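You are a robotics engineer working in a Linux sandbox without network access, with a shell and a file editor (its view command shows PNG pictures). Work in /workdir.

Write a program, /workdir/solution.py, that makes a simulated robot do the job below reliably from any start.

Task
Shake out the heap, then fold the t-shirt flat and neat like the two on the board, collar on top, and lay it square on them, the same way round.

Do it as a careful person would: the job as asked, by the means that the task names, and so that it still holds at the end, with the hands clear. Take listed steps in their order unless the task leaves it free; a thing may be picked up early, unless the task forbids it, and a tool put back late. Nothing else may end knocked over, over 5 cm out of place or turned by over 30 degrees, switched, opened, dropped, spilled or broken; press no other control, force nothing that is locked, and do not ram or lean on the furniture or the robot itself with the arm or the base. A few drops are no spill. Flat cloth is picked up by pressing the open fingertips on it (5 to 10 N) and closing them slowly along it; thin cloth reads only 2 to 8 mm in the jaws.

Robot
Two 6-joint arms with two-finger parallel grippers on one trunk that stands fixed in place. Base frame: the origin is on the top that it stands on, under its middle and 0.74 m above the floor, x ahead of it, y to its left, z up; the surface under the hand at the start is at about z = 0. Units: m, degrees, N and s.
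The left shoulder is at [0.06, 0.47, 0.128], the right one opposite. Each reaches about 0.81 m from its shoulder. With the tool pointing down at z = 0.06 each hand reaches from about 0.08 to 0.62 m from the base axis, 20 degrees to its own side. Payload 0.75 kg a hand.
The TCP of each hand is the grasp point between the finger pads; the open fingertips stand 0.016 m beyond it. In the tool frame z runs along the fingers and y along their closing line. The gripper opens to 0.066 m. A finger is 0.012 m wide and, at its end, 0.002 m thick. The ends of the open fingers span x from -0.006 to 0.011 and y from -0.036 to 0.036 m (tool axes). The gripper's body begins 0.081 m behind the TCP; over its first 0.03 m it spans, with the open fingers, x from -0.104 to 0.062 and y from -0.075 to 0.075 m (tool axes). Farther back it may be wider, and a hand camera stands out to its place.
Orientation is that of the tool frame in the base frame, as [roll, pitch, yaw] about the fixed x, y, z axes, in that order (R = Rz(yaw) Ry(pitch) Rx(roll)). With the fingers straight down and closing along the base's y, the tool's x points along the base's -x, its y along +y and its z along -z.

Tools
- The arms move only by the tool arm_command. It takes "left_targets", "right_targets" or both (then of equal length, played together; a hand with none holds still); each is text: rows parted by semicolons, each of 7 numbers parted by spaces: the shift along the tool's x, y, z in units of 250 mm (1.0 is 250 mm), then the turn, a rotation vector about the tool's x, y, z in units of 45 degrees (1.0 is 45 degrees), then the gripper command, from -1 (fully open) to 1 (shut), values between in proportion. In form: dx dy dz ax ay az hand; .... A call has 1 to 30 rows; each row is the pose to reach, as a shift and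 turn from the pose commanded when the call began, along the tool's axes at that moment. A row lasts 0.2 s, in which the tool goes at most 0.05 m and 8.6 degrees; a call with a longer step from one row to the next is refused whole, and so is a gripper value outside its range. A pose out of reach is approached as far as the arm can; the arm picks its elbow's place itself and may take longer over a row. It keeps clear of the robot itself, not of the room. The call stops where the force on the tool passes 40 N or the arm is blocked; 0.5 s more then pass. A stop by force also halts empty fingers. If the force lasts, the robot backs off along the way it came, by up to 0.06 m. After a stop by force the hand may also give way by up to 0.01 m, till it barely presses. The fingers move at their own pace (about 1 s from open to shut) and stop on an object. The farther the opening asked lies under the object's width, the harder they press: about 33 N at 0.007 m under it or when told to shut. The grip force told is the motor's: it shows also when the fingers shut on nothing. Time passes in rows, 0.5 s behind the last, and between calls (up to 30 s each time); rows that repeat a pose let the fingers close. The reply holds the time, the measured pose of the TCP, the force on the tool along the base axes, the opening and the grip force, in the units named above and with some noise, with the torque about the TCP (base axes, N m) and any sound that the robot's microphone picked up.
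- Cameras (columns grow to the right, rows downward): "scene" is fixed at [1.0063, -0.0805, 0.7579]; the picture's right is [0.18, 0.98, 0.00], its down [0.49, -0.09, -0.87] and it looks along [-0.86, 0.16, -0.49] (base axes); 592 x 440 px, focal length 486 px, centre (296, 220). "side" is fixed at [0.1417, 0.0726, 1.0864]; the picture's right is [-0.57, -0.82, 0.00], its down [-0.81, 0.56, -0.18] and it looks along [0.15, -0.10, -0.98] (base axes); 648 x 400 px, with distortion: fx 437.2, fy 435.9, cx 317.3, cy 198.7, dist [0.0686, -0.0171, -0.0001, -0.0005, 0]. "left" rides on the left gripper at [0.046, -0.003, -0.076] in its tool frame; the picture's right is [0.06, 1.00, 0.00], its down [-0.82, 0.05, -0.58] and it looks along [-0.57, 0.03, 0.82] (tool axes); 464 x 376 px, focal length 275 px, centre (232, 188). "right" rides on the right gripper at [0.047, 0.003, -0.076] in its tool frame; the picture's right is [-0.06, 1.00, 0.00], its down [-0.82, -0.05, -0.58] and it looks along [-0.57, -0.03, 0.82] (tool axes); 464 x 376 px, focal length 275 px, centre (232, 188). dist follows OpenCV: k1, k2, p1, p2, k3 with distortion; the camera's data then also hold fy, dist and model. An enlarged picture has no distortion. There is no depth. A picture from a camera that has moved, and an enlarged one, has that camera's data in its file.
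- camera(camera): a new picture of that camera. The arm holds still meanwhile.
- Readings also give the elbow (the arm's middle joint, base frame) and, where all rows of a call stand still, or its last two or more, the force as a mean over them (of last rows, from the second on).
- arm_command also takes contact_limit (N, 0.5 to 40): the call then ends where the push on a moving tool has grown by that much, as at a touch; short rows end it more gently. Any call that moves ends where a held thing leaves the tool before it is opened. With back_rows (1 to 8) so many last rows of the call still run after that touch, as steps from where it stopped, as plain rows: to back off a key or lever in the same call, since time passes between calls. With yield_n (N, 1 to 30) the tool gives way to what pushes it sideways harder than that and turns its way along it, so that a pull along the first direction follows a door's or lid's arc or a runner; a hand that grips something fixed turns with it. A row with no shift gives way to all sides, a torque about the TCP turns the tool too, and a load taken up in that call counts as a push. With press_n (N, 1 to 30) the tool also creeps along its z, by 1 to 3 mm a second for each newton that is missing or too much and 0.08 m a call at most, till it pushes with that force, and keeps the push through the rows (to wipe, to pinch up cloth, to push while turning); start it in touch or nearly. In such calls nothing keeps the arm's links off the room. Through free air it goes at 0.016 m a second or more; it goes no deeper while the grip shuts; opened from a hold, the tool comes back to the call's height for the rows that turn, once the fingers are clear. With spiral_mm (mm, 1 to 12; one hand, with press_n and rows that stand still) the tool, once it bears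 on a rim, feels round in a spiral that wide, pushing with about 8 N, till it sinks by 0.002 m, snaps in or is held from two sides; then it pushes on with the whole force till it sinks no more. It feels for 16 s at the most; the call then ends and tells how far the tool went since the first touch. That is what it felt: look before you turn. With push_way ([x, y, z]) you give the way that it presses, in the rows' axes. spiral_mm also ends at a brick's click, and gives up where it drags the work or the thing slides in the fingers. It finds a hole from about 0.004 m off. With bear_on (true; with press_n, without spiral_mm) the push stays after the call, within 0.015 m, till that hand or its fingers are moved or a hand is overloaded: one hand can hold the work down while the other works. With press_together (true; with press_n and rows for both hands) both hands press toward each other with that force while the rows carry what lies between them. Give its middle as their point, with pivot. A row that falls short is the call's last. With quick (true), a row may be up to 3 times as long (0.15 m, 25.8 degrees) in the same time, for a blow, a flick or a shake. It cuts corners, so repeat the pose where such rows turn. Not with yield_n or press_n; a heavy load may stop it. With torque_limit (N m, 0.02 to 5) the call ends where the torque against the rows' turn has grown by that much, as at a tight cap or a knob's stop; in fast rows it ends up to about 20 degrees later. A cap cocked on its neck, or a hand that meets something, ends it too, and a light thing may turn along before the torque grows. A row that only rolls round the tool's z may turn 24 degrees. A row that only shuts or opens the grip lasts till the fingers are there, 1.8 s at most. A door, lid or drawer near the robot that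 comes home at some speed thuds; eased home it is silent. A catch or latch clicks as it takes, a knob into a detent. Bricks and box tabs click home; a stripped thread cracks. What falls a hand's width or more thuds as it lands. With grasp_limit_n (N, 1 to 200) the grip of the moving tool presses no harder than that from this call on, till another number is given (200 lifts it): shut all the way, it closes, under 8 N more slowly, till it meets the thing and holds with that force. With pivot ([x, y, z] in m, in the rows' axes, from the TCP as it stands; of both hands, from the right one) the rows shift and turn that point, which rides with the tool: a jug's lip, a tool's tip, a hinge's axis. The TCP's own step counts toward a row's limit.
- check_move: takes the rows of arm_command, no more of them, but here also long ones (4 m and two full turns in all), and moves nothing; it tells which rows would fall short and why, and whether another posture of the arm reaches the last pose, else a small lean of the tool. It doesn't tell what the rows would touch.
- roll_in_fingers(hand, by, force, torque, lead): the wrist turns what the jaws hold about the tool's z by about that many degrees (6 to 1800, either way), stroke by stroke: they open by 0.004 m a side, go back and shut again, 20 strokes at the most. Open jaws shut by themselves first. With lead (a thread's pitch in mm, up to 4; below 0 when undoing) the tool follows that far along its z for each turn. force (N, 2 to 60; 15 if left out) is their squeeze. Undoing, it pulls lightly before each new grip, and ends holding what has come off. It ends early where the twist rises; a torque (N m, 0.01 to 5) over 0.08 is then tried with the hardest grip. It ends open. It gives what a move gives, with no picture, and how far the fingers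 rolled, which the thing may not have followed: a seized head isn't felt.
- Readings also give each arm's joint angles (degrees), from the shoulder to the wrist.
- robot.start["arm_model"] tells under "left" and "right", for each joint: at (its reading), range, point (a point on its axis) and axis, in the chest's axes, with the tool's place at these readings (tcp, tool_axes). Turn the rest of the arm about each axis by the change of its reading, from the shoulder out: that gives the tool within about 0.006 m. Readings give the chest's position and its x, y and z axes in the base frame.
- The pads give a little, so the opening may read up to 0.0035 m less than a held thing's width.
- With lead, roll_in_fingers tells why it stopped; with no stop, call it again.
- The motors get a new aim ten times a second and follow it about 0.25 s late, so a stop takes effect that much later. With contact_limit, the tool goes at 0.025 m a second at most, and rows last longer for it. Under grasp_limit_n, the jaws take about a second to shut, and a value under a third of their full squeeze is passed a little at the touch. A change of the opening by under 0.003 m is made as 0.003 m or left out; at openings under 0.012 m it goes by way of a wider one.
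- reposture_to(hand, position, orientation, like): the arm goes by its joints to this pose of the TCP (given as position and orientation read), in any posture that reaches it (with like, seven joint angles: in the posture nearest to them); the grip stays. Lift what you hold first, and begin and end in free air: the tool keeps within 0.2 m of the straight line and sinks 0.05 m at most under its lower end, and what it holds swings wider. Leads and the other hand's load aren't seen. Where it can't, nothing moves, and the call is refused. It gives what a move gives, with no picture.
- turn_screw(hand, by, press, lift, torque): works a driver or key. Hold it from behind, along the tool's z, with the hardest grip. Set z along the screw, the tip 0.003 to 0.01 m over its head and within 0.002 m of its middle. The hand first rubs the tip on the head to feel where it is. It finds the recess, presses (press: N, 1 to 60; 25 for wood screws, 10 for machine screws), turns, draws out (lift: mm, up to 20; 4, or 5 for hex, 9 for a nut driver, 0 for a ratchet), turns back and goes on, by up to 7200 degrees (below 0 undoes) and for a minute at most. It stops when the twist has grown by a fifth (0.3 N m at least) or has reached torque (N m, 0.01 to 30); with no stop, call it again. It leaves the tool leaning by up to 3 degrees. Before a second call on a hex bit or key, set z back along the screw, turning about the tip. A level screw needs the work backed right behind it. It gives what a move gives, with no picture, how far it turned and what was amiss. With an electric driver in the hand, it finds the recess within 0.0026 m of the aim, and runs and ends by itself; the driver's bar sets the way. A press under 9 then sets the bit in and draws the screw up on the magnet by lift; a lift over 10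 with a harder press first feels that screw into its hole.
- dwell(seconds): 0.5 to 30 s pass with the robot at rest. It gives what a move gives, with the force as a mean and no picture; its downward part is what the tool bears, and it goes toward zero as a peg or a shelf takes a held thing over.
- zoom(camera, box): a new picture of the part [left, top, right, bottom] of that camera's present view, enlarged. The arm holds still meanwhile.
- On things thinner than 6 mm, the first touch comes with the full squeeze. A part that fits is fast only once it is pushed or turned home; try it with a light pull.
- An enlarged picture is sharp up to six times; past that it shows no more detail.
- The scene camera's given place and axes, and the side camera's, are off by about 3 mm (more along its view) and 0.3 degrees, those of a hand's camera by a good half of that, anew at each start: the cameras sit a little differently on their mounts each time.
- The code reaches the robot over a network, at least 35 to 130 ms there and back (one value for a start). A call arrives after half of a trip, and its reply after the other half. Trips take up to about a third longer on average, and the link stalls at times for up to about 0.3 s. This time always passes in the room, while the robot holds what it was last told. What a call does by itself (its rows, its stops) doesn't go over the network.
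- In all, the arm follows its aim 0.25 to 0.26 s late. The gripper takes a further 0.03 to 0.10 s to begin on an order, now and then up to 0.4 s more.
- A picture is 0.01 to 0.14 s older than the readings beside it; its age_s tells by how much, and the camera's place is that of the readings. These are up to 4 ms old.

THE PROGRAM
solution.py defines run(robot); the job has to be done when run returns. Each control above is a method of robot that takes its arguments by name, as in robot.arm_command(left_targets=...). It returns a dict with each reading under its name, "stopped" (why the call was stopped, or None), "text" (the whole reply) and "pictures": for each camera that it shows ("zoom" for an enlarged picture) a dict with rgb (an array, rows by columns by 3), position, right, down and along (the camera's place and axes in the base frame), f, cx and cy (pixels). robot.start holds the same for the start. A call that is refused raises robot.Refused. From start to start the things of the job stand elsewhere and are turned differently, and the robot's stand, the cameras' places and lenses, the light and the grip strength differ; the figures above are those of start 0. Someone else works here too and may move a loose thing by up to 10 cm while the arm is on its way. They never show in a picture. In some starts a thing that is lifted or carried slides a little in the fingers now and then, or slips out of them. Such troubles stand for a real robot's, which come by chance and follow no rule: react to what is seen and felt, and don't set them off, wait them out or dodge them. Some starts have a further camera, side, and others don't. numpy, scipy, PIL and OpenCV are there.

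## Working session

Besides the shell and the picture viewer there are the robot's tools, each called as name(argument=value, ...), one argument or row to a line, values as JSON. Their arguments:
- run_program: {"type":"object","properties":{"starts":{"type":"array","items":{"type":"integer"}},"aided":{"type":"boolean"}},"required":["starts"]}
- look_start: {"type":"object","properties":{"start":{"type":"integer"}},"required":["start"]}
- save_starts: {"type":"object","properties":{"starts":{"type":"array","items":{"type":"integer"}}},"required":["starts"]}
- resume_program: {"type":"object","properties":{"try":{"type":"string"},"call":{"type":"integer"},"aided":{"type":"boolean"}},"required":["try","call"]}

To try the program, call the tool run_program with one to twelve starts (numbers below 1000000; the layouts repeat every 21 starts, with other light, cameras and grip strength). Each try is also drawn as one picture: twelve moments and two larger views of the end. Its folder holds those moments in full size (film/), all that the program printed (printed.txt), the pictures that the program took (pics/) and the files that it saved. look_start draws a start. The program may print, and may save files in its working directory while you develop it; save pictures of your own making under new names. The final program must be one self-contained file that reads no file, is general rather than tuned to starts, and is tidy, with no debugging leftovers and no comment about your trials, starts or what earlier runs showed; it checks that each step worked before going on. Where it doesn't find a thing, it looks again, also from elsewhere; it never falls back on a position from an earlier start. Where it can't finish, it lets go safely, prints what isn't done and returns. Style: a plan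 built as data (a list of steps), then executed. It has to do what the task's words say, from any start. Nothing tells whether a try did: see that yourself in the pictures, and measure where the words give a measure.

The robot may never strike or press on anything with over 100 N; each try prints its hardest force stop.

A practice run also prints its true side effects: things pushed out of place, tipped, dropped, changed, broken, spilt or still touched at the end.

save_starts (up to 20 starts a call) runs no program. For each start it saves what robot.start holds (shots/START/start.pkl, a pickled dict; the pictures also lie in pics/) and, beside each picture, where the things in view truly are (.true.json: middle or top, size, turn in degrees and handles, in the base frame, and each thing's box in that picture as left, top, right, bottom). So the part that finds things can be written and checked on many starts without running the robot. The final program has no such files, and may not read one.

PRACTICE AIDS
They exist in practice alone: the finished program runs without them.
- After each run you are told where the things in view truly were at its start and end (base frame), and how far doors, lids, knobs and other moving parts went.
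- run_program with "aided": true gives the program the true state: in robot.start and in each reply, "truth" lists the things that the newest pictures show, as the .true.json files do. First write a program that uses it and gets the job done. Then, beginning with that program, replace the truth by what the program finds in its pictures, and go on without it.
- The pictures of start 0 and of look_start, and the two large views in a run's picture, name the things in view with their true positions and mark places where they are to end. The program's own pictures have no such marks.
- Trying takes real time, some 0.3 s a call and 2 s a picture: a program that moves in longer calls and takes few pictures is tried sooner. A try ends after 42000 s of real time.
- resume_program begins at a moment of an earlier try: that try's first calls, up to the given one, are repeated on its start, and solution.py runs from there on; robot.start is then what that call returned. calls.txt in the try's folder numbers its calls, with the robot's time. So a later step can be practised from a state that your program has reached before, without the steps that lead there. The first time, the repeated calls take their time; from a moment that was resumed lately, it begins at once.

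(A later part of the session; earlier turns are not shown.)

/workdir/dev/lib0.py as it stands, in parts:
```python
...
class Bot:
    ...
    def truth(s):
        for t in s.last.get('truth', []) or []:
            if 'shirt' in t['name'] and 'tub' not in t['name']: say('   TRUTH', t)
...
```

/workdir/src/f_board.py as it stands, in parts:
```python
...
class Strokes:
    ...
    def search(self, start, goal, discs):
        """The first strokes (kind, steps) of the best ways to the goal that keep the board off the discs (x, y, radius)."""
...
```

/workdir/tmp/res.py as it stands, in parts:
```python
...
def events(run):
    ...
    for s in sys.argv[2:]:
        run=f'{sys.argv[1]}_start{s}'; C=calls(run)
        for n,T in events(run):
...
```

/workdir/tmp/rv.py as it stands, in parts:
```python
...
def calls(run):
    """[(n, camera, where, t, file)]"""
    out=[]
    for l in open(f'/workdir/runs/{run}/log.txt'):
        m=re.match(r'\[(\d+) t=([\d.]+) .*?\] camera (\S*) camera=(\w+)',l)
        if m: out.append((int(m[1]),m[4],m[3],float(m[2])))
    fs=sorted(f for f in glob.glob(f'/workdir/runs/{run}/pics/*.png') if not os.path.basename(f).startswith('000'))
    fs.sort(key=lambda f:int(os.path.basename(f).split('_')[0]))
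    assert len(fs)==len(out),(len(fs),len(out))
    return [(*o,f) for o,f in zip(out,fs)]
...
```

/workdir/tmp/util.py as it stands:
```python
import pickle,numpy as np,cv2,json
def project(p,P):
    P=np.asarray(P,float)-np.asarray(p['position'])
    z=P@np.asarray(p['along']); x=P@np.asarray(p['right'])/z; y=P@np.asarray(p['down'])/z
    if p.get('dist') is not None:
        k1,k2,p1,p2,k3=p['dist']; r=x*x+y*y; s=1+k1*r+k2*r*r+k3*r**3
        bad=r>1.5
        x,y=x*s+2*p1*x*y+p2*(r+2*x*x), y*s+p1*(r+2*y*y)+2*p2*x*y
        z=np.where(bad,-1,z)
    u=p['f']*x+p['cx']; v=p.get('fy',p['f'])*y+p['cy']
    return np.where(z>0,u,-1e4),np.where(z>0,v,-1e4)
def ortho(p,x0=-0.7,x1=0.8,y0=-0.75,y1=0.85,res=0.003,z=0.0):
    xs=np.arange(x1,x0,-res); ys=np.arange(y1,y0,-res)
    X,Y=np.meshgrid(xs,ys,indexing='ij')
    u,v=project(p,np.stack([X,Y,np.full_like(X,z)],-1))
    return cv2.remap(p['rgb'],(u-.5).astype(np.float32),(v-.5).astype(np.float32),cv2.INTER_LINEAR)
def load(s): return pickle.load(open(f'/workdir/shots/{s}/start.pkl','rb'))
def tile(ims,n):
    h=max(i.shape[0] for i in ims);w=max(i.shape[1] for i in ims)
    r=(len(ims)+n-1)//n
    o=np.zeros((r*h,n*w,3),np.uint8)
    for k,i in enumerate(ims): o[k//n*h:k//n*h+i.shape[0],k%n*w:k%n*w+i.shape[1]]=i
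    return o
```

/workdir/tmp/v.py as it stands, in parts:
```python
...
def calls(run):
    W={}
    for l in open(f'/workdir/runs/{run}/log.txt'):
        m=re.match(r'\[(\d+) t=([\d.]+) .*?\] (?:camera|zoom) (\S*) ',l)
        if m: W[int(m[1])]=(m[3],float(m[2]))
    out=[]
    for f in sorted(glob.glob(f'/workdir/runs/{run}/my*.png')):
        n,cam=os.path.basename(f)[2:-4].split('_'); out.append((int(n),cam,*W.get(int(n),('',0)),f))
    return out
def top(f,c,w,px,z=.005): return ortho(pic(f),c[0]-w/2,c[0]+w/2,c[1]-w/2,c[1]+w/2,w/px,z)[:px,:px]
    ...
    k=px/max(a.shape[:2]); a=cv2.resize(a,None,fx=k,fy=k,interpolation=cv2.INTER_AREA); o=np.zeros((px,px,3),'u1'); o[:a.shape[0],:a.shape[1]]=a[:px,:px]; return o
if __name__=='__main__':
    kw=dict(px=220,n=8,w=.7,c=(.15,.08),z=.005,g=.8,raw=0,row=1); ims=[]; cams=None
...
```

View /workdir/tmp/o.png

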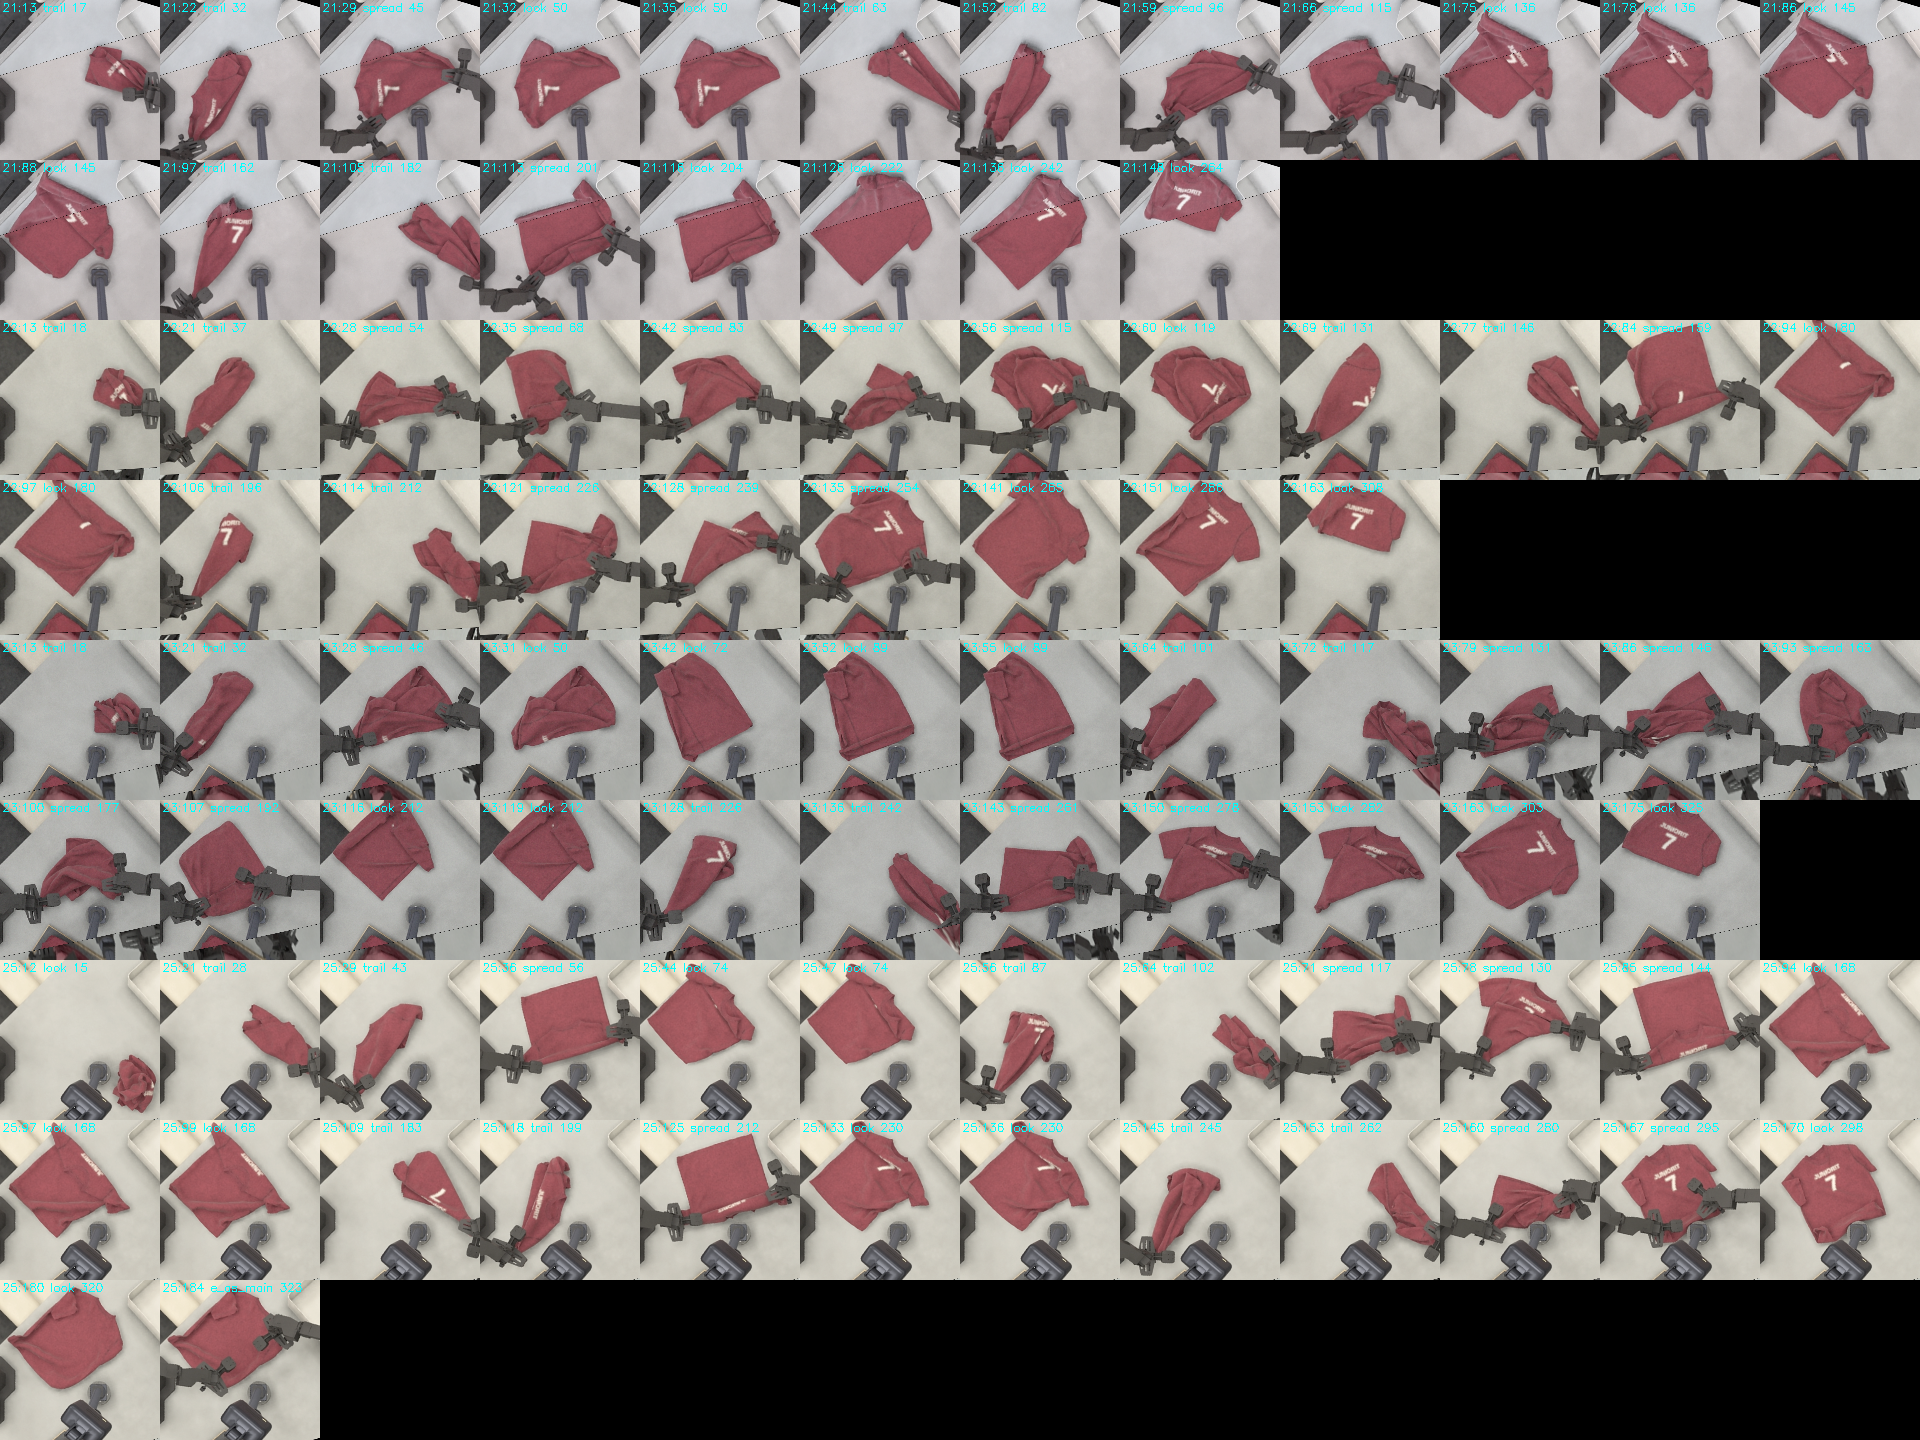

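```bash
cd /workdir/tmp; python v.py 016/26:5-131 016/27:5-190 016/28:5-83 016/29:5-138 016/33:5-170 016/36:5-190 px=160 n=12 cams=side row=0
```

```text
112
```

View /workdir/tmp/o.png

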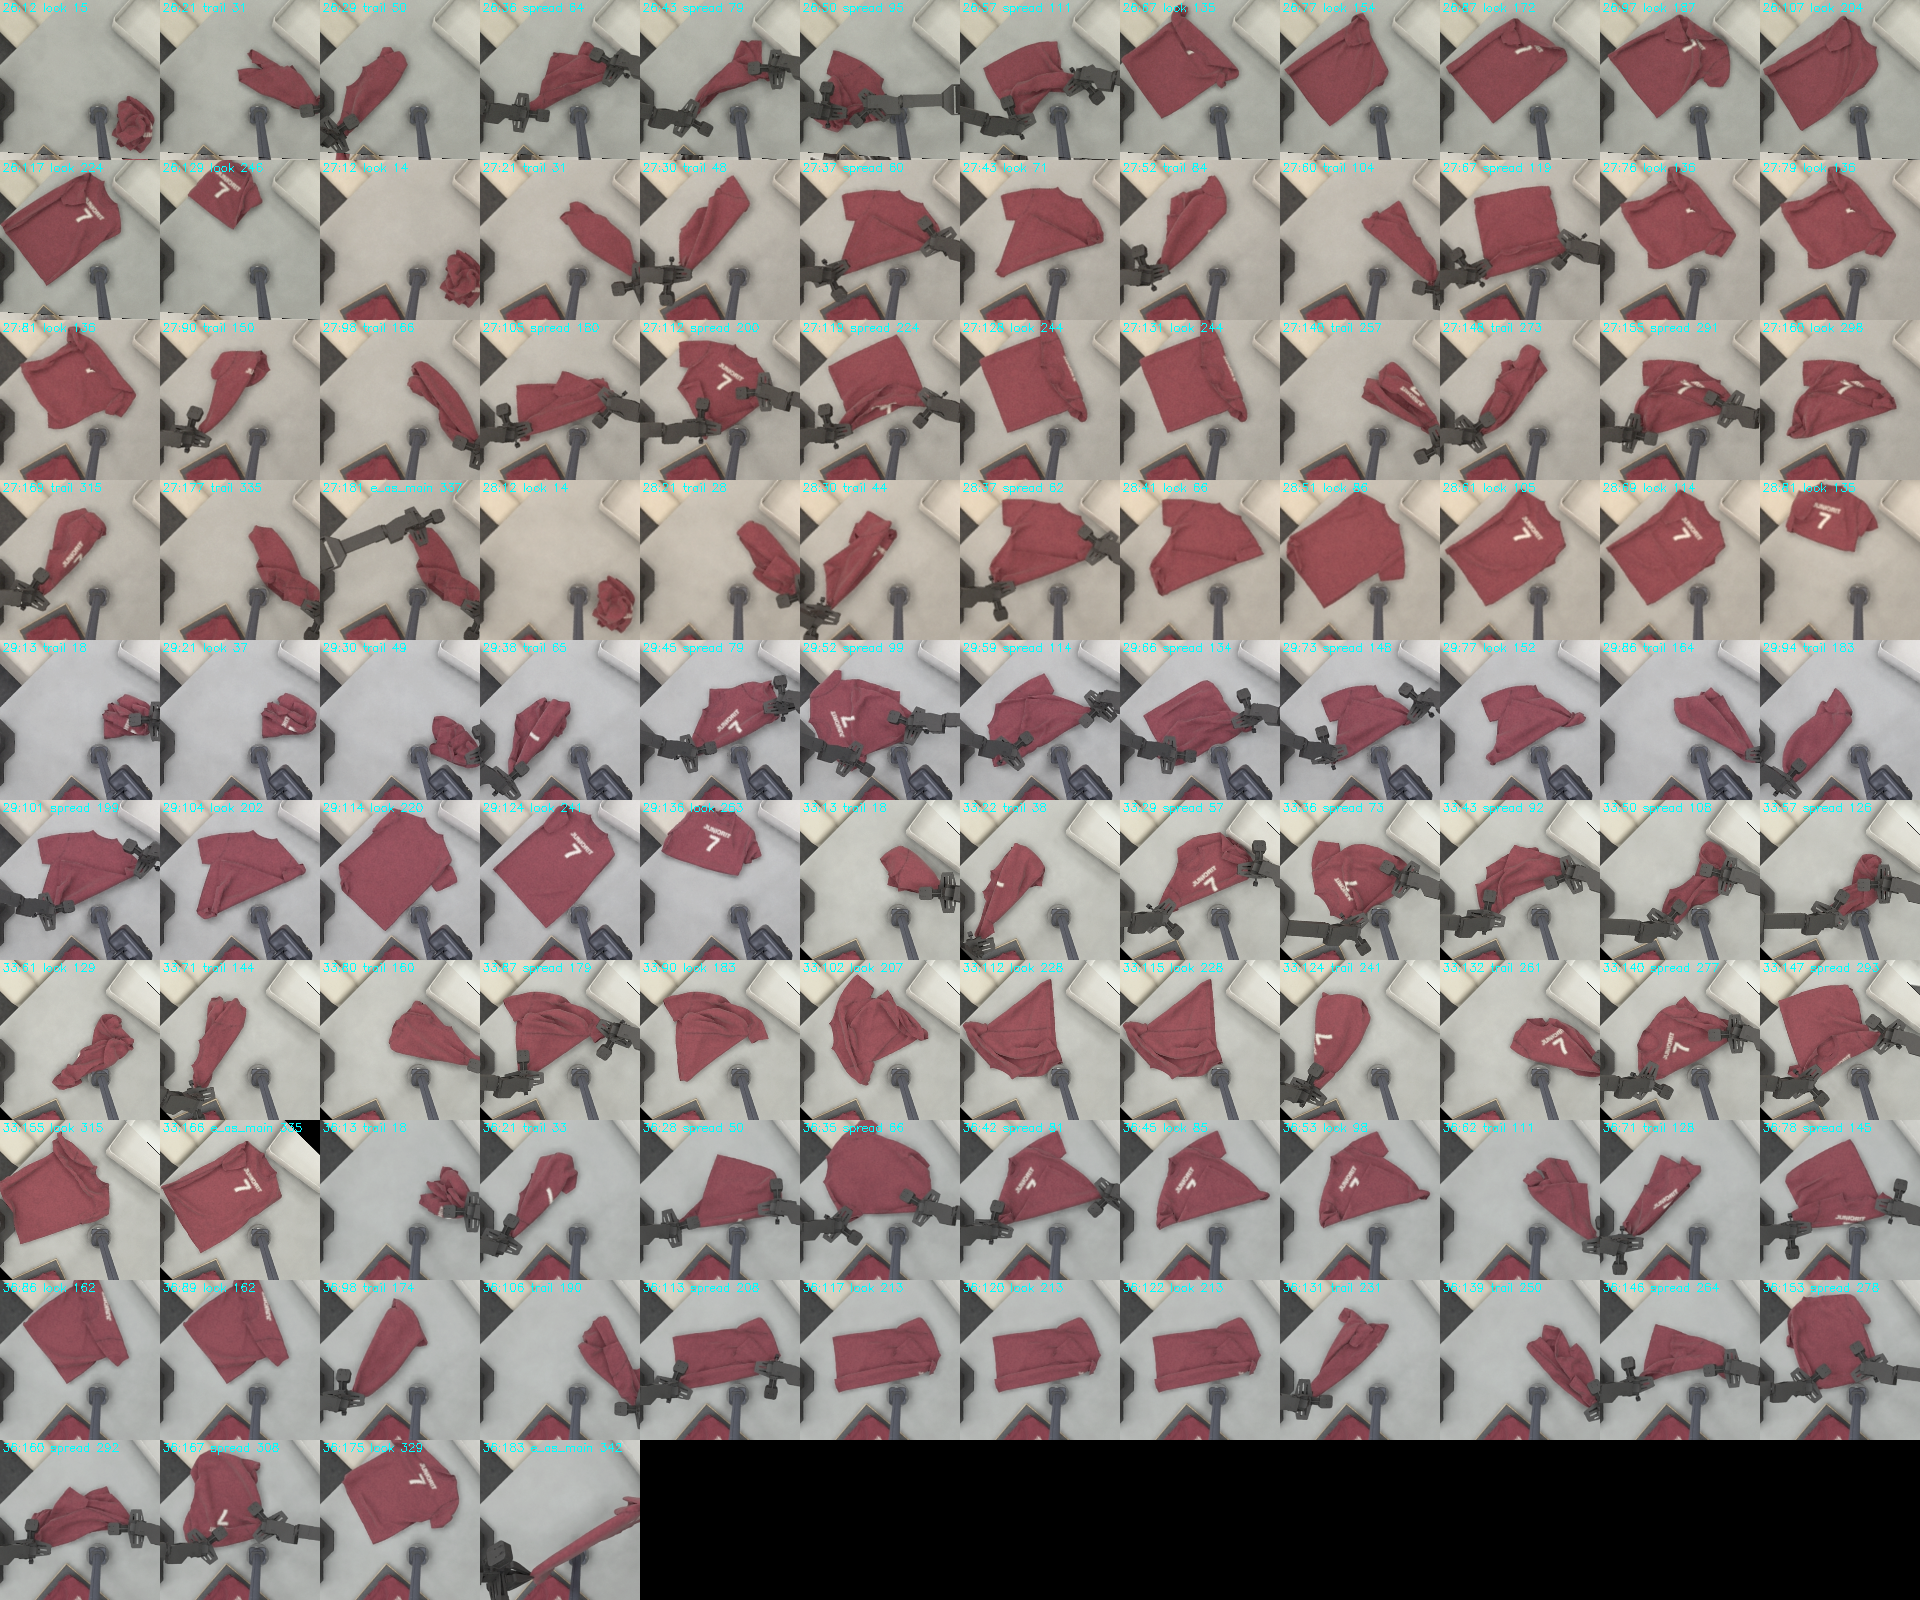

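```bash
cd /workdir/tmp; sed -n 1,400p ../runs/016_start28/log.txt | grep -n "" | sed -n 95,150p | cut -c1-260
```

```text
95:     TEXT right joints allow a turn about the tool's z of: [170.0, -170.0]
96:     TRUTH {"own_corners": [[0.206, -0.1, 0.002], [0.272, 0.007, 0.008], [0.08, -0.109, 0.029], [0.085, -0.065, 0.011]], "neck": [-0.014, -0.291, 0.002], "top_z": 0.043, "lies_open": 0.32}
97:     r aim=[0.27, -0.48, 0.28] [0.0, 0.0, 0.0] got=[0.267, -0.477, 0.274] [-1.0, -0.0, -0.0]
98:[27 t=41.1 w=1406 cpu=0.07] arm_command trail/hoist/play left_targets=13 quick=True
99:     l p=[0.2707, 0.1244, 0.596] o=[105.3, -44.1, 21.3] F=[-1.5, 3.2, -6.4] op=0.0025 gf=32.8 q=[59, -14, 0, 62, -2, 53, -134]
100:     TEXT left joints allow a turn about the tool's z of: [40.0, -310.0]
101:     TRUTH {"own_corners": [[0.342, 0.103, 0.435], [0.29, 0.158, 0.478], [0.314, 0.173, 0.168], [0.338, 0.203, 0.143]], "neck": [0.281, 0.08, 0.128], "top_z": 0.601, "lies_open": 0.1}
102:     l aim=[0.276, 0.117, 0.61] [81.0, 0.0, 135.0] got=[0.279, 0.111, 0.593] [79.0, -1.0, 135.0]
103:[28 t=41.1 w=1409 cpu=0.00] camera trail/<lambda>/snap camera=scene
104:     TRUTH {"own_corners": [[0.341, 0.101, 0.436], [0.29, 0.156, 0.478], [0.313, 0.171, 0.168], [0.339, 0.199, 0.143]], "neck": [0.277, 0.078, 0.129], "top_z": 0.601, "lies_open": 0.1}
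105:[29 t=44.3 w=1481 cpu=0.04] arm_command trail/carry/play left_targets=13 quick=True
106:     l p=[-0.0574, 0.292, 0.0874] o=[-179.6, 0.2, -13.2] F=[-0.5, -0.5, 0.9] op=0.0023 gf=32.5 q=[123, -20, 0, 139, 0, 62, -70]
107:     TEXT left joints allow a turn about the tool's z of: [100.0, -240.0]
108:     TRUTH {"own_corners": [[0.116, 0.253, 0.017], [0.021, 0.281, 0.027], [0.313, 0.174, 0.005], [0.363, 0.125, 0.008]], "neck": [0.288, 0.059, 0.009], "top_z": 0.083, "lies_open": 0.37}
109:     l aim=[-0.062, 0.29, 0.07] [0.0, 0.0, 69.0] got=[-0.057, 0.292, 0.071] [-0.0, 0.0, 70.0]
110:[30 t=44.3 w=1484 cpu=0.00] camera trail/look/sight camera=side
111:[31 t=44.3 w=1487 cpu=0.05] camera trail/look/sight camera=scene
112:     TRUTH {"own_corners": [[0.116, 0.253, 0.017], [0.021, 0.282, 0.027], [0.313, 0.174, 0.005], [0.363, 0.125, 0.008]], "neck": [0.288, 0.059, 0.009], "top_z": 0.082, "lies_open": 0.37}
113:== spread the shirt t=44 n=31
114:  CHOICE regrip [(-1.2, 'left'), (-1.1, 'left'), (999, 'left or the hands'), (999, 'left orner trails'), (999, 'left orner trails')]
115:[32 t=47.0 w=1544 cpu=0.14] arm_command regrip/pinch/play right_targets=9 quick=True
116:     r p=[0.3435, 0.1129, 0.0399] o=[178.4, 34.9, -79.2] F=[-3.5, -5.9, 1.2] op=0.0357 gf=0.2 q=[57, 52, 0, 51, 30, 56, -57]
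117:     TEXT right joints allow a turn about the tool's z of: [230.0, -110.0]
118:     TRUTH {"own_corners": [[0.116, 0.253, 0.017], [0.021, 0.282, 0.026], [0.313, 0.174, 0.005], [0.363, 0.125, 0.008]], "neck": [0.288, 0.059, 0.009], "top_z": 0.08, "lies_open": 0.37}
119:     r aim=[0.345, 0.128, 0.039] [30.0, -21.0, -32.0] got=[0.341, 0.122, 0.027] [28.0, -21.0, -31.0]
120:[33 t=53.8 w=1722 cpu=0.01] arm_command regrip/pinch/play right_targets=7 press_n=7
121:     r p=[0.3449, 0.1312, 0.0258] o=[179.8, 37.0, -78.2] F=[-2.8, -4.4, 9.4] op=0.0032 gf=7.2 q=[57, 56, 0, 46, 32, 54, -58]
122:     TEXT right joints allow a turn about the tool's z of: [230.0, -110.0]
123:     TRUTH {"own_corners": [[0.119, 0.257, 0.017], [0.021, 0.283, 0.026], [0.314, 0.176, 0.001], [0.345, 0.138, 0.001]], "neck": [0.289, 0.06, 0.005], "top_z": 0.08, "lies_open": 0.37}
124:     r aim=[0.349, 0.135, 0.01] [30.0, -21.0, -32.0] got=[0.343, 0.141, 0.013] [31.0, -21.0, -31.0]
125:[34 t=58.1 w=1812 cpu=0.27] arm_command lay/hoist/play left_targets=16 right_targets=16 quick=True
126:     l p=[0.3802, 0.3906, 0.469] o=[145.4, -42.6, 32.4] F=[-2.1, 2.0, -5.1] op=0.0023 gf=33.3 q=[15, -26, 0, 82, -1, 71, -147]
127:     r p=[0.5477, -0.0204, 0.4477] o=[-110.9, 82.8, -68.5] F=[-7.0, -4.6, -3.5] op=0.0029 gf=7.0 q=[43, 23, 0, 52, -2, 18, -5]
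128:     TEXT left joints allow a turn about the tool's z of: [20.0, -320.0] | right joints allow a turn about the tool's z of: [180.0, -170.0]
129:     TRUTH {"own_corners": [[0.451, 0.346, 0.299], [0.404, 0.426, 0.349], [0.466, 0.292, 0.046], [0.57, -0.006, 0.428]], "neck": [0.53, 0.054, 0.184], "top_z": 0.472, "lies_open": 0.16}
130:     l aim=[0.391, 0.389, 0.47] [54.0, 0.0, 147.0] got=[0.393, 0.388, 0.459] [53.0, -1.0, 148.0]
131:     r aim=[0.556, -0.019, 0.47] [90.0, 0.0, -6.0] got=[0.56, -0.01, 0.447] [87.0, 0.0, -7.0]
132:[35 t=58.1 w=1814 cpu=0.00] camera lay/<lambda>/snap camera=scene
133:     TRUTH {"own_corners": [[0.449, 0.346, 0.299], [0.408, 0.422, 0.349], [0.461, 0.291, 0.046], [0.57, -0.006, 0.428]], "neck": [0.528, 0.053, 0.184], "top_z": 0.472, "lies_open": 0.16}
134:[36 t=61.6 w=1876 cpu=0.14] arm_command lay/carry/play left_targets=14 right_targets=14
135:     l p=[0.0248, 0.2417, 0.0492] o=[-179.4, -0.2, 19.2] F=[1.1, -2.1, 1.3] op=0.0023 gf=33.0 q=[99, -12, 0, 140, 0, 53, -62]
136:     r p=[0.1869, -0.1708, 0.0411] o=[-179.2, -0.8, -131.7] F=[0.2, 0.3, 1.3] op=0.0029 gf=6.8 q=[67, 6, 0, 121, 0, 54, 19]
137:     TEXT left joints allow a turn about the tool's z of: [110.0, -230.0] | right joints allow a turn about the tool's z of: [150.0, -190.0]
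138:     TRUTH {"own_corners": [[0.189, 0.202, 0.013], [0.091, 0.259, 0.018], [0.416, 0.235, 0.007], [0.191, -0.19, 0.019]], "neck": [0.363, -0.047, 0.003], "top_z": 0.044, "lies_open": 0.69}
139:     l aim=[0.02, 0.239, 0.03] [0.0, 0.0, 61.0] got=[0.025, 0.242, 0.033] [-1.0, 0.0, 62.0]
140:     r aim=[0.185, -0.169, 0.03] [0.0, 0.0, 19.0] got=[0.187, -0.171, 0.025] [-1.0, 1.0, 19.0]
141:[37 t=61.6 w=1878 cpu=0.01] camera spread/look/sight camera=side
142:[38 t=61.6 w=1882 cpu=0.05] camera spread/look/sight camera=scene
143:     TRUTH {"own_corners": [[0.189, 0.202, 0.013], [0.091, 0.259, 0.018], [0.416, 0.235, 0.007], [0.191, -0.19, 0.018]], "neck": [0.363, -0.047, 0.003], "top_z": 0.044, "lies_open": 0.69}
144:  SHIRT n=38 o=[0.197, 0.08] a=335.0 up=False shown=0.75 lack=0.05 cov=0.94 stray=0.00 open=True
145:== fold the shirt across t=62 n=38
146:[39 t=64.9 w=1922 cpu=0.21] arm_command look/park/play left_targets=10 right_targets=10 quick=True
147:     l p=[0.3114, 0.4887, 0.2643] o=[179.7, -1.1, 169.2] F=[-2.9, 0.2, -2.5] op=0.0659 gf=0.1 q=[-4, -19, 0, 103, -1, 97, -15]
148:     r p=[0.271, -0.4611, 0.2641] o=[-178.9, -1.1, 177.1] F=[-1.9, 0.8, -3.0] op=0.0659 gf=0.0 q=[3, -27, 0, 109, -1, 99, 6]
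149:     TEXT left joints allow a turn about the tool's z of: [160.0, -190.0] | right joints allow a turn about the tool's z of: [170.0, -180.0]
150:     TRUTH {"own_corners": [[0.189, 0.202, 0.014], [0.09, 0.258, 0.018], [0.416, 0.235, 0.007], [0.197, -0.188, 0.007]], "neck": [0.364, -0.047, 0.002], "top_z": 0.035, "lies_open": 0.71}
```

```bash
cd /workdir/tmp; cat > lays.py <<'E'
"""dataset of SHIRT fits in a run; draws them"""
from v import *
def records(run):
    out=[]; truth=None; choice=''; hands={}; where=''; ops={}
    for l in open(f'/workdir/runs/{run}/log.txt'):
        if 'TRUTH' in l: truth=json.loads(l.split('TRUTH')[1])
        m=re.match(r'\[(\d+) t=([\d.]+) .*?\] camera (\S*)',l)
        if m: where=m[3]
        m=re.match(r'\s+([lr]) aim=(\[.*?\]) .*got=(\[.*?\])',l)
        if m: hands[m[1]]=np.array(eval(m[3]))
        if 'CHOICE ready' in l:
            m=re.search(r"\[\(([\d.]+), '(.*?)'",l,re.S); choice=m[2].replace('by_','').replace('[0.245 0.12 ]','C').replace('[0.15  0.168]','S')[:12] if m else '?'
        if l.startswith('== fold the shirt'): choice='held'
        m=re.match(r'  SHIRT n=(\d+) o=(\[.*?\]) a=(\S+) up=(\w+) shown=(\S+) lack=(\S+) cov=(\S+) stray=(\S+) open=(\w+)',l)
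        if m:
            out.append(dict(run=run,n=int(m[1]),o=np.array(eval(m[2])),a=float(m[3]),up=m[4]=='True',q=[float(m[i]) for i in(5,6,7,8)],open=m[9]=='True',truth=truth,hands=dict(hands),
                            kind='spread' if where.startswith('spread') else 'piece' if 'measure' in where else 'ready',choice=choice)); 
    return out
PAT=np.array([(0,-.22),(.168,-.22),(.168,.06),(.212,.035),(.265,.135),(.168,.185),(.054,.22),(0,.2)]); PAT=np.vstack([PAT,PAT[::-1]*(-1,1)])
def draw(r,px=240,c=(.19,.1),w=.66,fit=True):
    d=f"/workdir/runs/{r['run']}/"; a=top(d+f"my{r['n']-1:03d}_side.png",c,w,px); a=np.where(a.sum(2,keepdims=True)>0,a,top(d+f"my{r['n']:03d}_scene.png",c,w,px))
    a=(255*(a/255.)**.8).astype('u1').copy(); to=lambda q:(int((c[1]+w/2-q[1])/w*px),int((c[0]+w/2-q[0])/w*px))
    if fit:
        an=np.radians(r['a']); T=np.array([np.cos(an),np.sin(an)]); S=np.array([T[1],-T[0]])
        cv2.polylines(a,[np.array([to(r['o']+s*S+t*T) for s,t in PAT])],True,(0,255,0) if r['open'] else (90,90,255),1)
    for q,col in zip(r['truth']['own_corners']+[r['truth']['neck']],[(0,255,255),(0,120,255),(255,255,0),(255,150,0),(255,255,255)]): cv2.circle(a,to(q),3,col,-1)
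    cv2.putText(a,f"{r['run'].split('start')[1]}:{r['n']} {r['choice'] if r['kind']=='ready' else ''} {r['truth']['lies_open']}",(2,px-4),0,.42,(0,0,160),1)
    return a
if __name__=='__main__':
    R=[r for s in sys.argv[3:] for r in records(f'{sys.argv[1]}_start{s}') if r['kind']==sys.argv[2]]
    if sys.argv[2]=='ready': R=[r for r in R if r['hands']['l'][2]>.2 and (r['choice']!='held' or os.environ.get('ALL'))]
    cv2.imwrite('o.png',tile([draw(r,int(os.environ.get('PX',240)),fit=not os.environ.get('NOFIT')) for r in R],int(os.environ.get('N',8)))[...,::-1]); print(len(R))
E
NOFIT=1 PX=270 N=7 python lays.py 016 ready 21 22 23 25 26 28 29 31 33 39
```

```text
37
```

View /workdir/tmp/o.png

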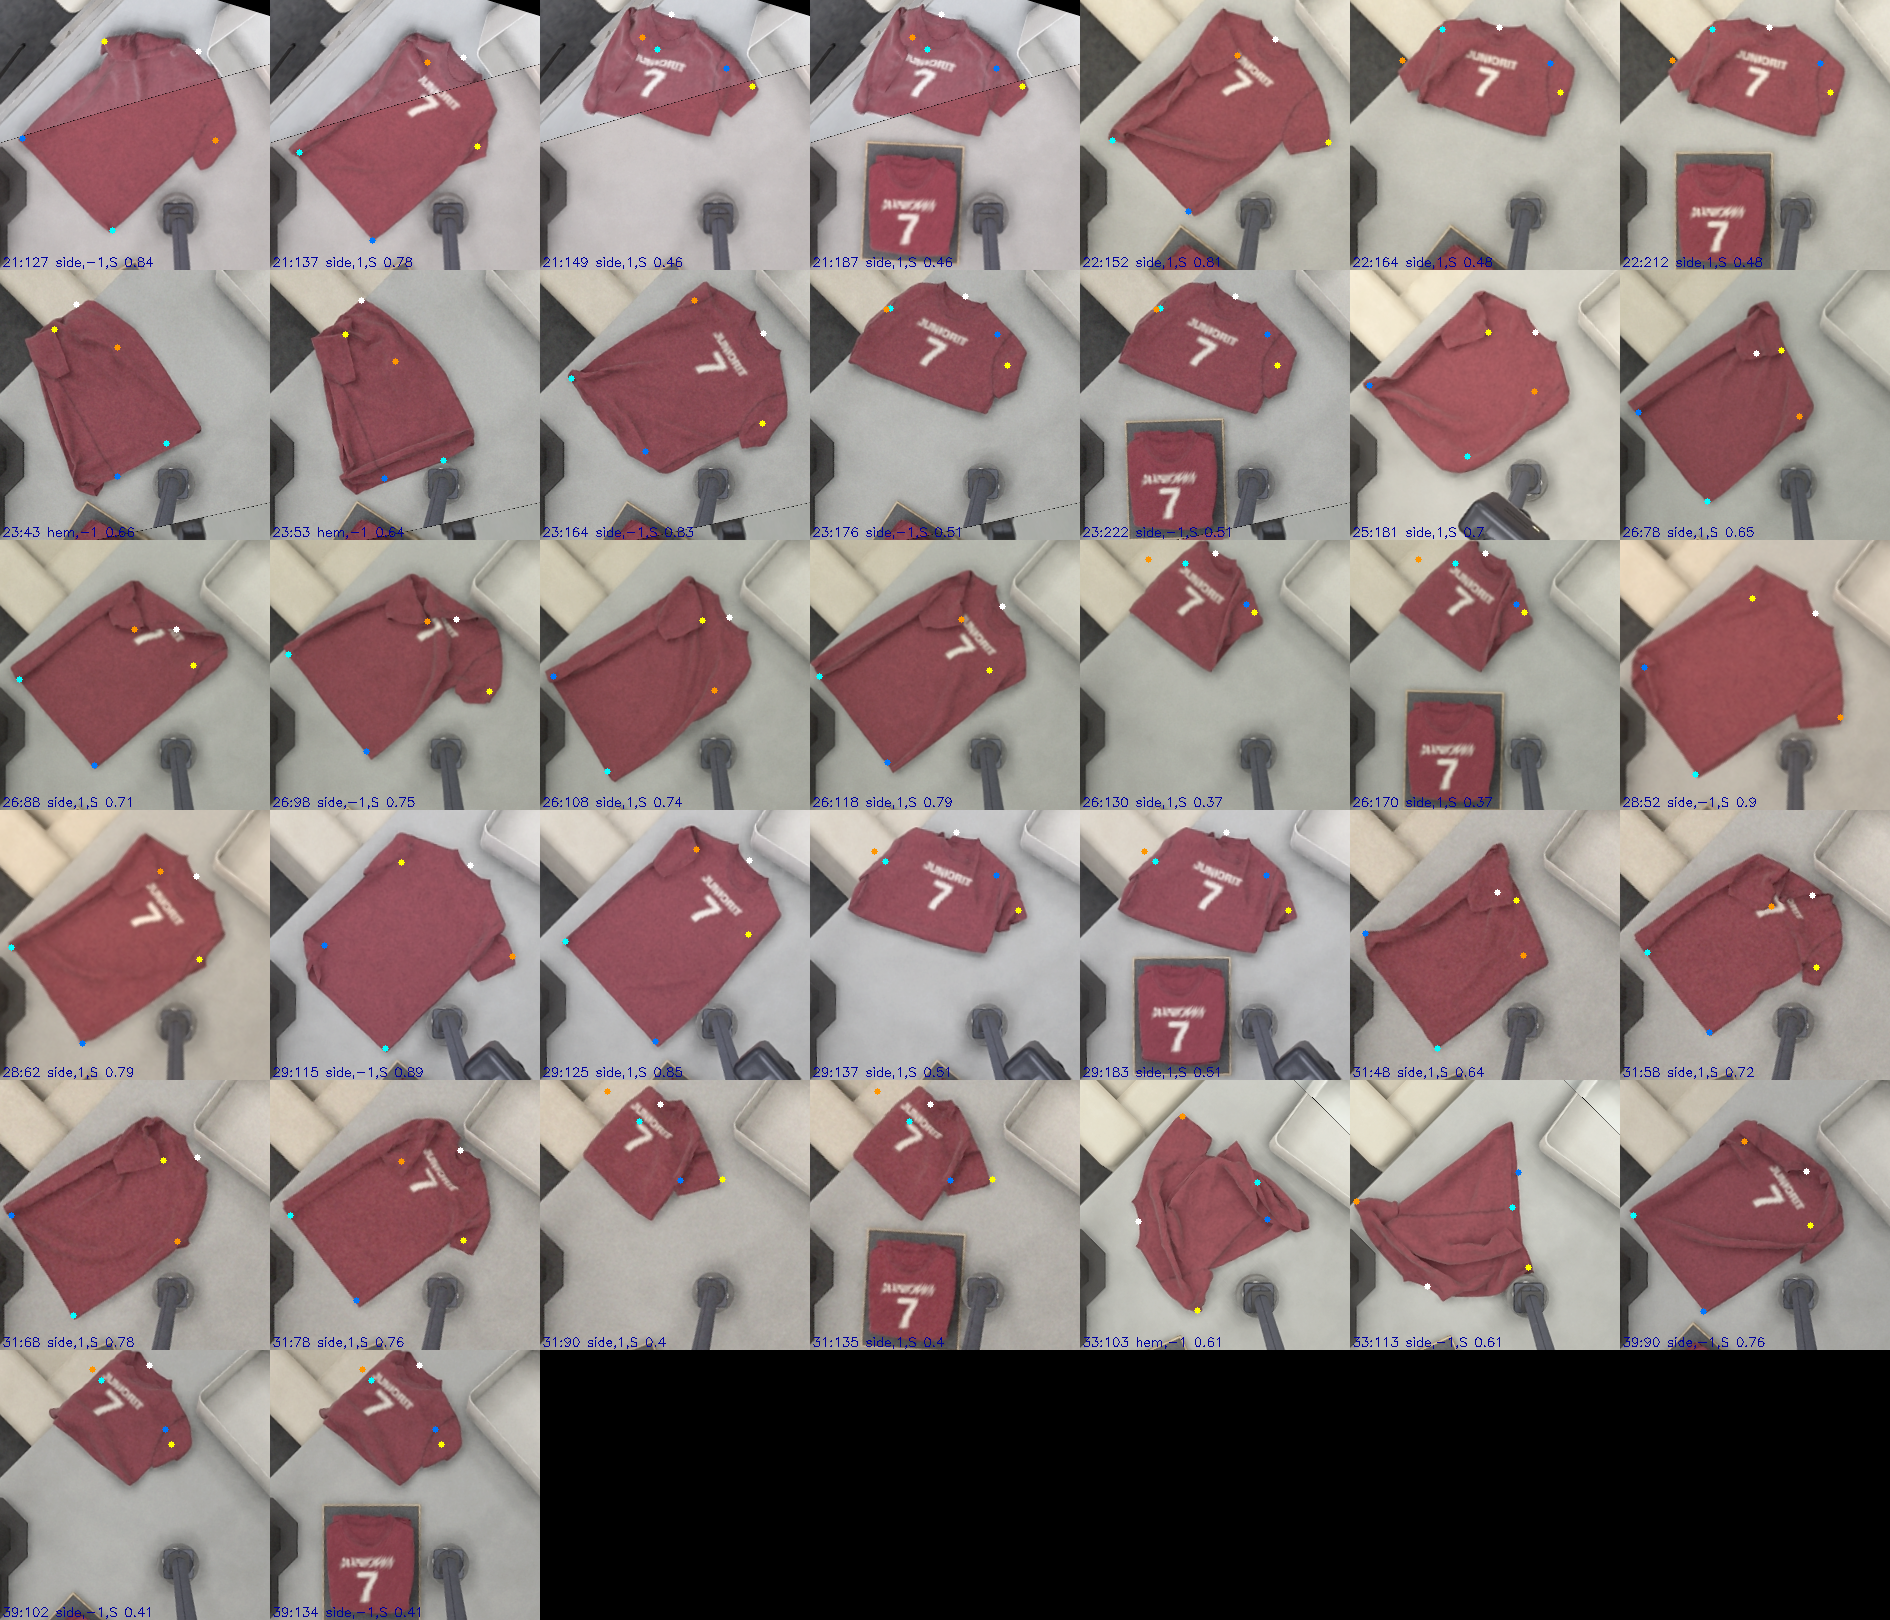

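```bash
cd /workdir/tmp; cat > geo.py <<'E'
from lays import *
from res import events
def loc(o,a,q):
    an=np.radians(a); T=np.array([np.cos(an),np.sin(an)]); S=np.array([T[1],-T[0]]); d=np.array(q[:2])-o; return f'({d@S*1000:4.0f},{d@T*1000:4.0f})'
for s in sys.argv[2:]:
    run=f'{sys.argv[1]}_start{s}'; truth=None; seen=0
    for l in open(f'/workdir/runs/{run}/log.txt'):
        if 'TRUTH' in l: truth=json.loads(l.split('TRUTH')[1])
        m=re.match(r'  PIECE (\[.*?\]) (\S+) length=(\S+)',l)
        if m:
            o,a=np.array(eval(m[1])),float(m[2]); print(s,'piece',m[1],a,m[3],'hem',*[loc(o,a,q) for q in truth['own_corners'][:2]],'cuffs',*[loc(o,a,q) for q in truth['own_corners'][2:]],'neck',loc(o,a,truth['neck']),truth['top_z'])
    for n,T in events(run):
        F=sorted([t for t in T if t['name'].startswith('folded')],key=lambda t:-t['centre'][2]); sh=[t for t in T if 'own_corners' in t]
        if F and sh: o,a=np.array(F[0]['centre'][:2]),F[0]['yaw']+90; t=sh[0]; print('   on pile',n,'corners',*[loc(o,a,q) for q in t['corners']],'neck',loc(o,a,t['neck']),'mid',loc(o,a,t['centre']),t['centre'][2],t['top_z'],'z',[q[2] for q in t['corners']],t['lies_open'])
E
python geo.py 016 21 22 23 26 28 29 31 39; for s in 21 22 23 26 28 29 31 39; do echo $s $(grep SITES ../runs/016_start$s/log.txt); grep -A3 "lay_on_pile/pinch/play.*press_n" ../runs/016_start$s/log.txt | grep -o "op=[0-9.]* gf=[0-9.]*" | tr '\n' ' '; echo; done
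```

```text
21 piece [0.236, 0.2] -24.3 0.264 hem ( -15, 172) ( 159, 200) cuffs ( 235, 185) ( -60, 185) neck ( -20, 264) 0.032
21 piece [0.234, 0.192] -21.7 0.257 hem ( -15, 171) ( 159, 192) cuffs ( 235, 173) ( -60, 186) neck ( -16, 264) 0.032
   on pile 208 corners (  95, 110) ( -86, 130) ( -68,-129) (  93,-121) neck ( -28, 122) mid (  -1, -15) 0.065 0.105 z [0.056, 0.061, 0.063, 0.066] 0.27
22 piece [0.227, 0.114] -14.4 0.244 hem (-141, 193) ( 135, 176) cuffs ( 175, 115) (-217,  94) neck (  -8, 232) 0.036
22 piece [0.228, 0.115] -15.4 0.242 hem (-144, 190) ( 134, 178) cuffs ( 174, 117) (-218,  89) neck ( -11, 231) 0.036
23 piece [0.234, 0.194] -28.8 0.262 hem (-126, 149) ( 134, 220) cuffs ( 190, 165) (-133, 142) neck (  19, 264) 0.032
23 piece [0.233, 0.192] -26.9 0.268 hem (-123, 153) ( 139, 215) cuffs ( 193, 159) (-131, 147) neck (  26, 263) 0.032
26 piece [0.347, 0.27] -60.9 0.226 hem ( -54, 142) ( 106, 224) cuffs ( 132, 231) (-105,  68) neck ( -41, 217) 0.04
26 piece [0.306, 0.259] -42.0 0.249 hem ( -40, 175) ( 137, 200) cuffs ( 164, 199) (-113, 121) neck (  -4, 242) 0.04
   on pile 191 corners (  98, 109) ( -61, 150) ( -76,-117) ( 116,-101) neck ( -16, 142) mid (  10,  -8) 0.067 0.099 z [0.058, 0.055, 0.084, 0.058] 0.31
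   on pile 209 corners (  97, 104) ( -63, 146) ( -89,-114) (  92,-110) neck ( -14, 139) mid (  -4,  -7) 0.068 0.098 z [0.064, 0.05, 0.085, 0.067] 0.3
28 piece [0.239, 0.202] -27.1 0.255 hem (-103, 144) ( 135, 219) cuffs ( 222, 183) ( -70, 170) neck ( -39, 247) 0.035
28 piece [0.23, 0.177] -16.0 0.247 hem (-100, 163) ( 148, 190) cuffs ( 227, 139) ( -63, 182) neck ( -17, 252) 0.035
   on pile 150 corners (  91, 109) ( -88, 129) ( -82,-132) (  87,-135) neck ( -32, 125) mid (   2, -17) 0.064 0.097 z [0.066, 0.066, 0.074, 0.069] 0.3
   on pile 168 corners (  72,  96) ( -91, 127) ( -93,-107) (  40,-108) neck ( -37, 120) mid ( -22, -14) 0.073 0.119 z [0.06, 0.06, 0.097, 0.075] 0.21
   on pile 205 corners (  75, 102) ( -98, 124) ( -94,-107) (  42,-109) neck ( -42, 123) mid ( -22, -14) 0.072 0.116 z [0.052, 0.053, 0.093, 0.073] 0.22
29 piece [0.218, 0.192] -22.2 0.261 hem (-116, 143) ( 148, 213) cuffs ( 230, 156) (-151, 155) neck (  19, 273) 0.032
29 piece [0.209, 0.163] -16.7 0.262 hem (-132, 154) ( 137, 198) cuffs ( 214, 133) (-165, 169) neck (  15, 271) 0.032
   on pile 204 corners (  57, 137) (-108, 102) ( -91,-110) (  69,-136) neck (  -1, 125) mid (  -7,  -7) 0.067 0.099 z [0.061, 0.067, 0.069, 0.062] 0.28
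31 piece [0.315, 0.293] -57.5 0.242 hem ( -31, 144) ( 145, 152) cuffs ( 198, 240) (-136, 118) neck ( -38, 210) 0.036
31 piece [0.29, 0.283] -43.8 0.233 hem ( -21, 159) ( 153, 124) cuffs ( 225, 198) (-128, 158) neck ( -12, 224) 0.036
   on pile 156 corners (  81, 100) ( -90, 104) ( -53,-158) ( 111,-124) neck ( -48,  42) mid (   4, -17) 0.066 0.102 z [0.063, 0.071, 0.06, 0.039] 0.27
   on pile 195 corners (  80,  97) ( -95,  96) ( -46,-163) ( 128,-108) neck ( -52,  41) mid (   7, -20) 0.063 0.102 z [0.071, 0.071, 0.062, 0.009] 0.27
39 piece [0.276, 0.221] -38.6 0.258 hem ( -75, 158) ( 122, 161) cuffs ( 155, 141) (-108, 164) neck (  -6, 260) 0.033
39 piece [0.269, 0.213] -37.3 0.259 hem ( -82, 160) ( 115, 159) cuffs ( 147, 139) (-115, 168) neck ( -11, 261) 0.033
   on pile 155 corners ( 131,  20) ( -39,  98) (-104,-174) ( 120,-193) neck ( -31,  98) mid (  35, -66) 0.054 0.093 z [0.051, 0.061, 0.015, 0.006] 0.3
   on pile 184 corners ( 128,  23) ( -54,  70) ( -90,-182) ( 128,-199) neck ( -45,  71) mid (  35, -68) 0.053 0.092 z [0.051, 0.052, 0.013, 0.006] 0.3
21 SITES [0.228, 0.12] -45 [0.248, 0.17] -23
op=0.0073 gf=5.1 op=0.0057 gf=5.6 
22 SITES [0.265, 0.097] -42 [0.235, 0.132] -17
op=0.0075 gf=5.6 op=0.0061 gf=4.8 
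23 SITES [0.265, 0.08] -55 [0.245, 0.145] -20
op=0.0084 gf=3.0 op=0.0034 gf=20.7 
26 SITES [0.21, 0.14] -55 [0.31, 0.235] -43
op=0.005 gf=6.1 op=0.0041 gf=31.4 op=0.005 gf=19.5 op=0.0089 gf=31.8 
28 SITES [0.228, 0.125] -52 [0.238, 0.17] -20
op=0.0046 gf=33.1 op=0.0057 gf=32.7 op=0.0025 gf=32.9 op=0.0044 gf=33.1 op=0.0 gf=26.6 op=0.0 gf=25.1 
29 SITES [0.24, 0.098] -45 [0.235, 0.148] -17
op=0.002 gf=32.3 op=0.0063 gf=22.3 
31 SITES [0.205, 0.142] -58 [0.31, 0.257] -46
op=0.002 gf=9.8 op=0.0048 gf=16.4 op=0.0 gf=17.4 op=0.0058 gf=25.0 
39 SITES [0.22, 0.157] -52 [0.305, 0.238] -43
op=0.0022 gf=13.2 op=0.0022 gf=26.2 
```

```bash
cd /workdir/tmp; PX=190 N=10 python lays.py 016 spread 21 22 23 25 26 27 28 29 31 33 36 39
```

```text
67
```

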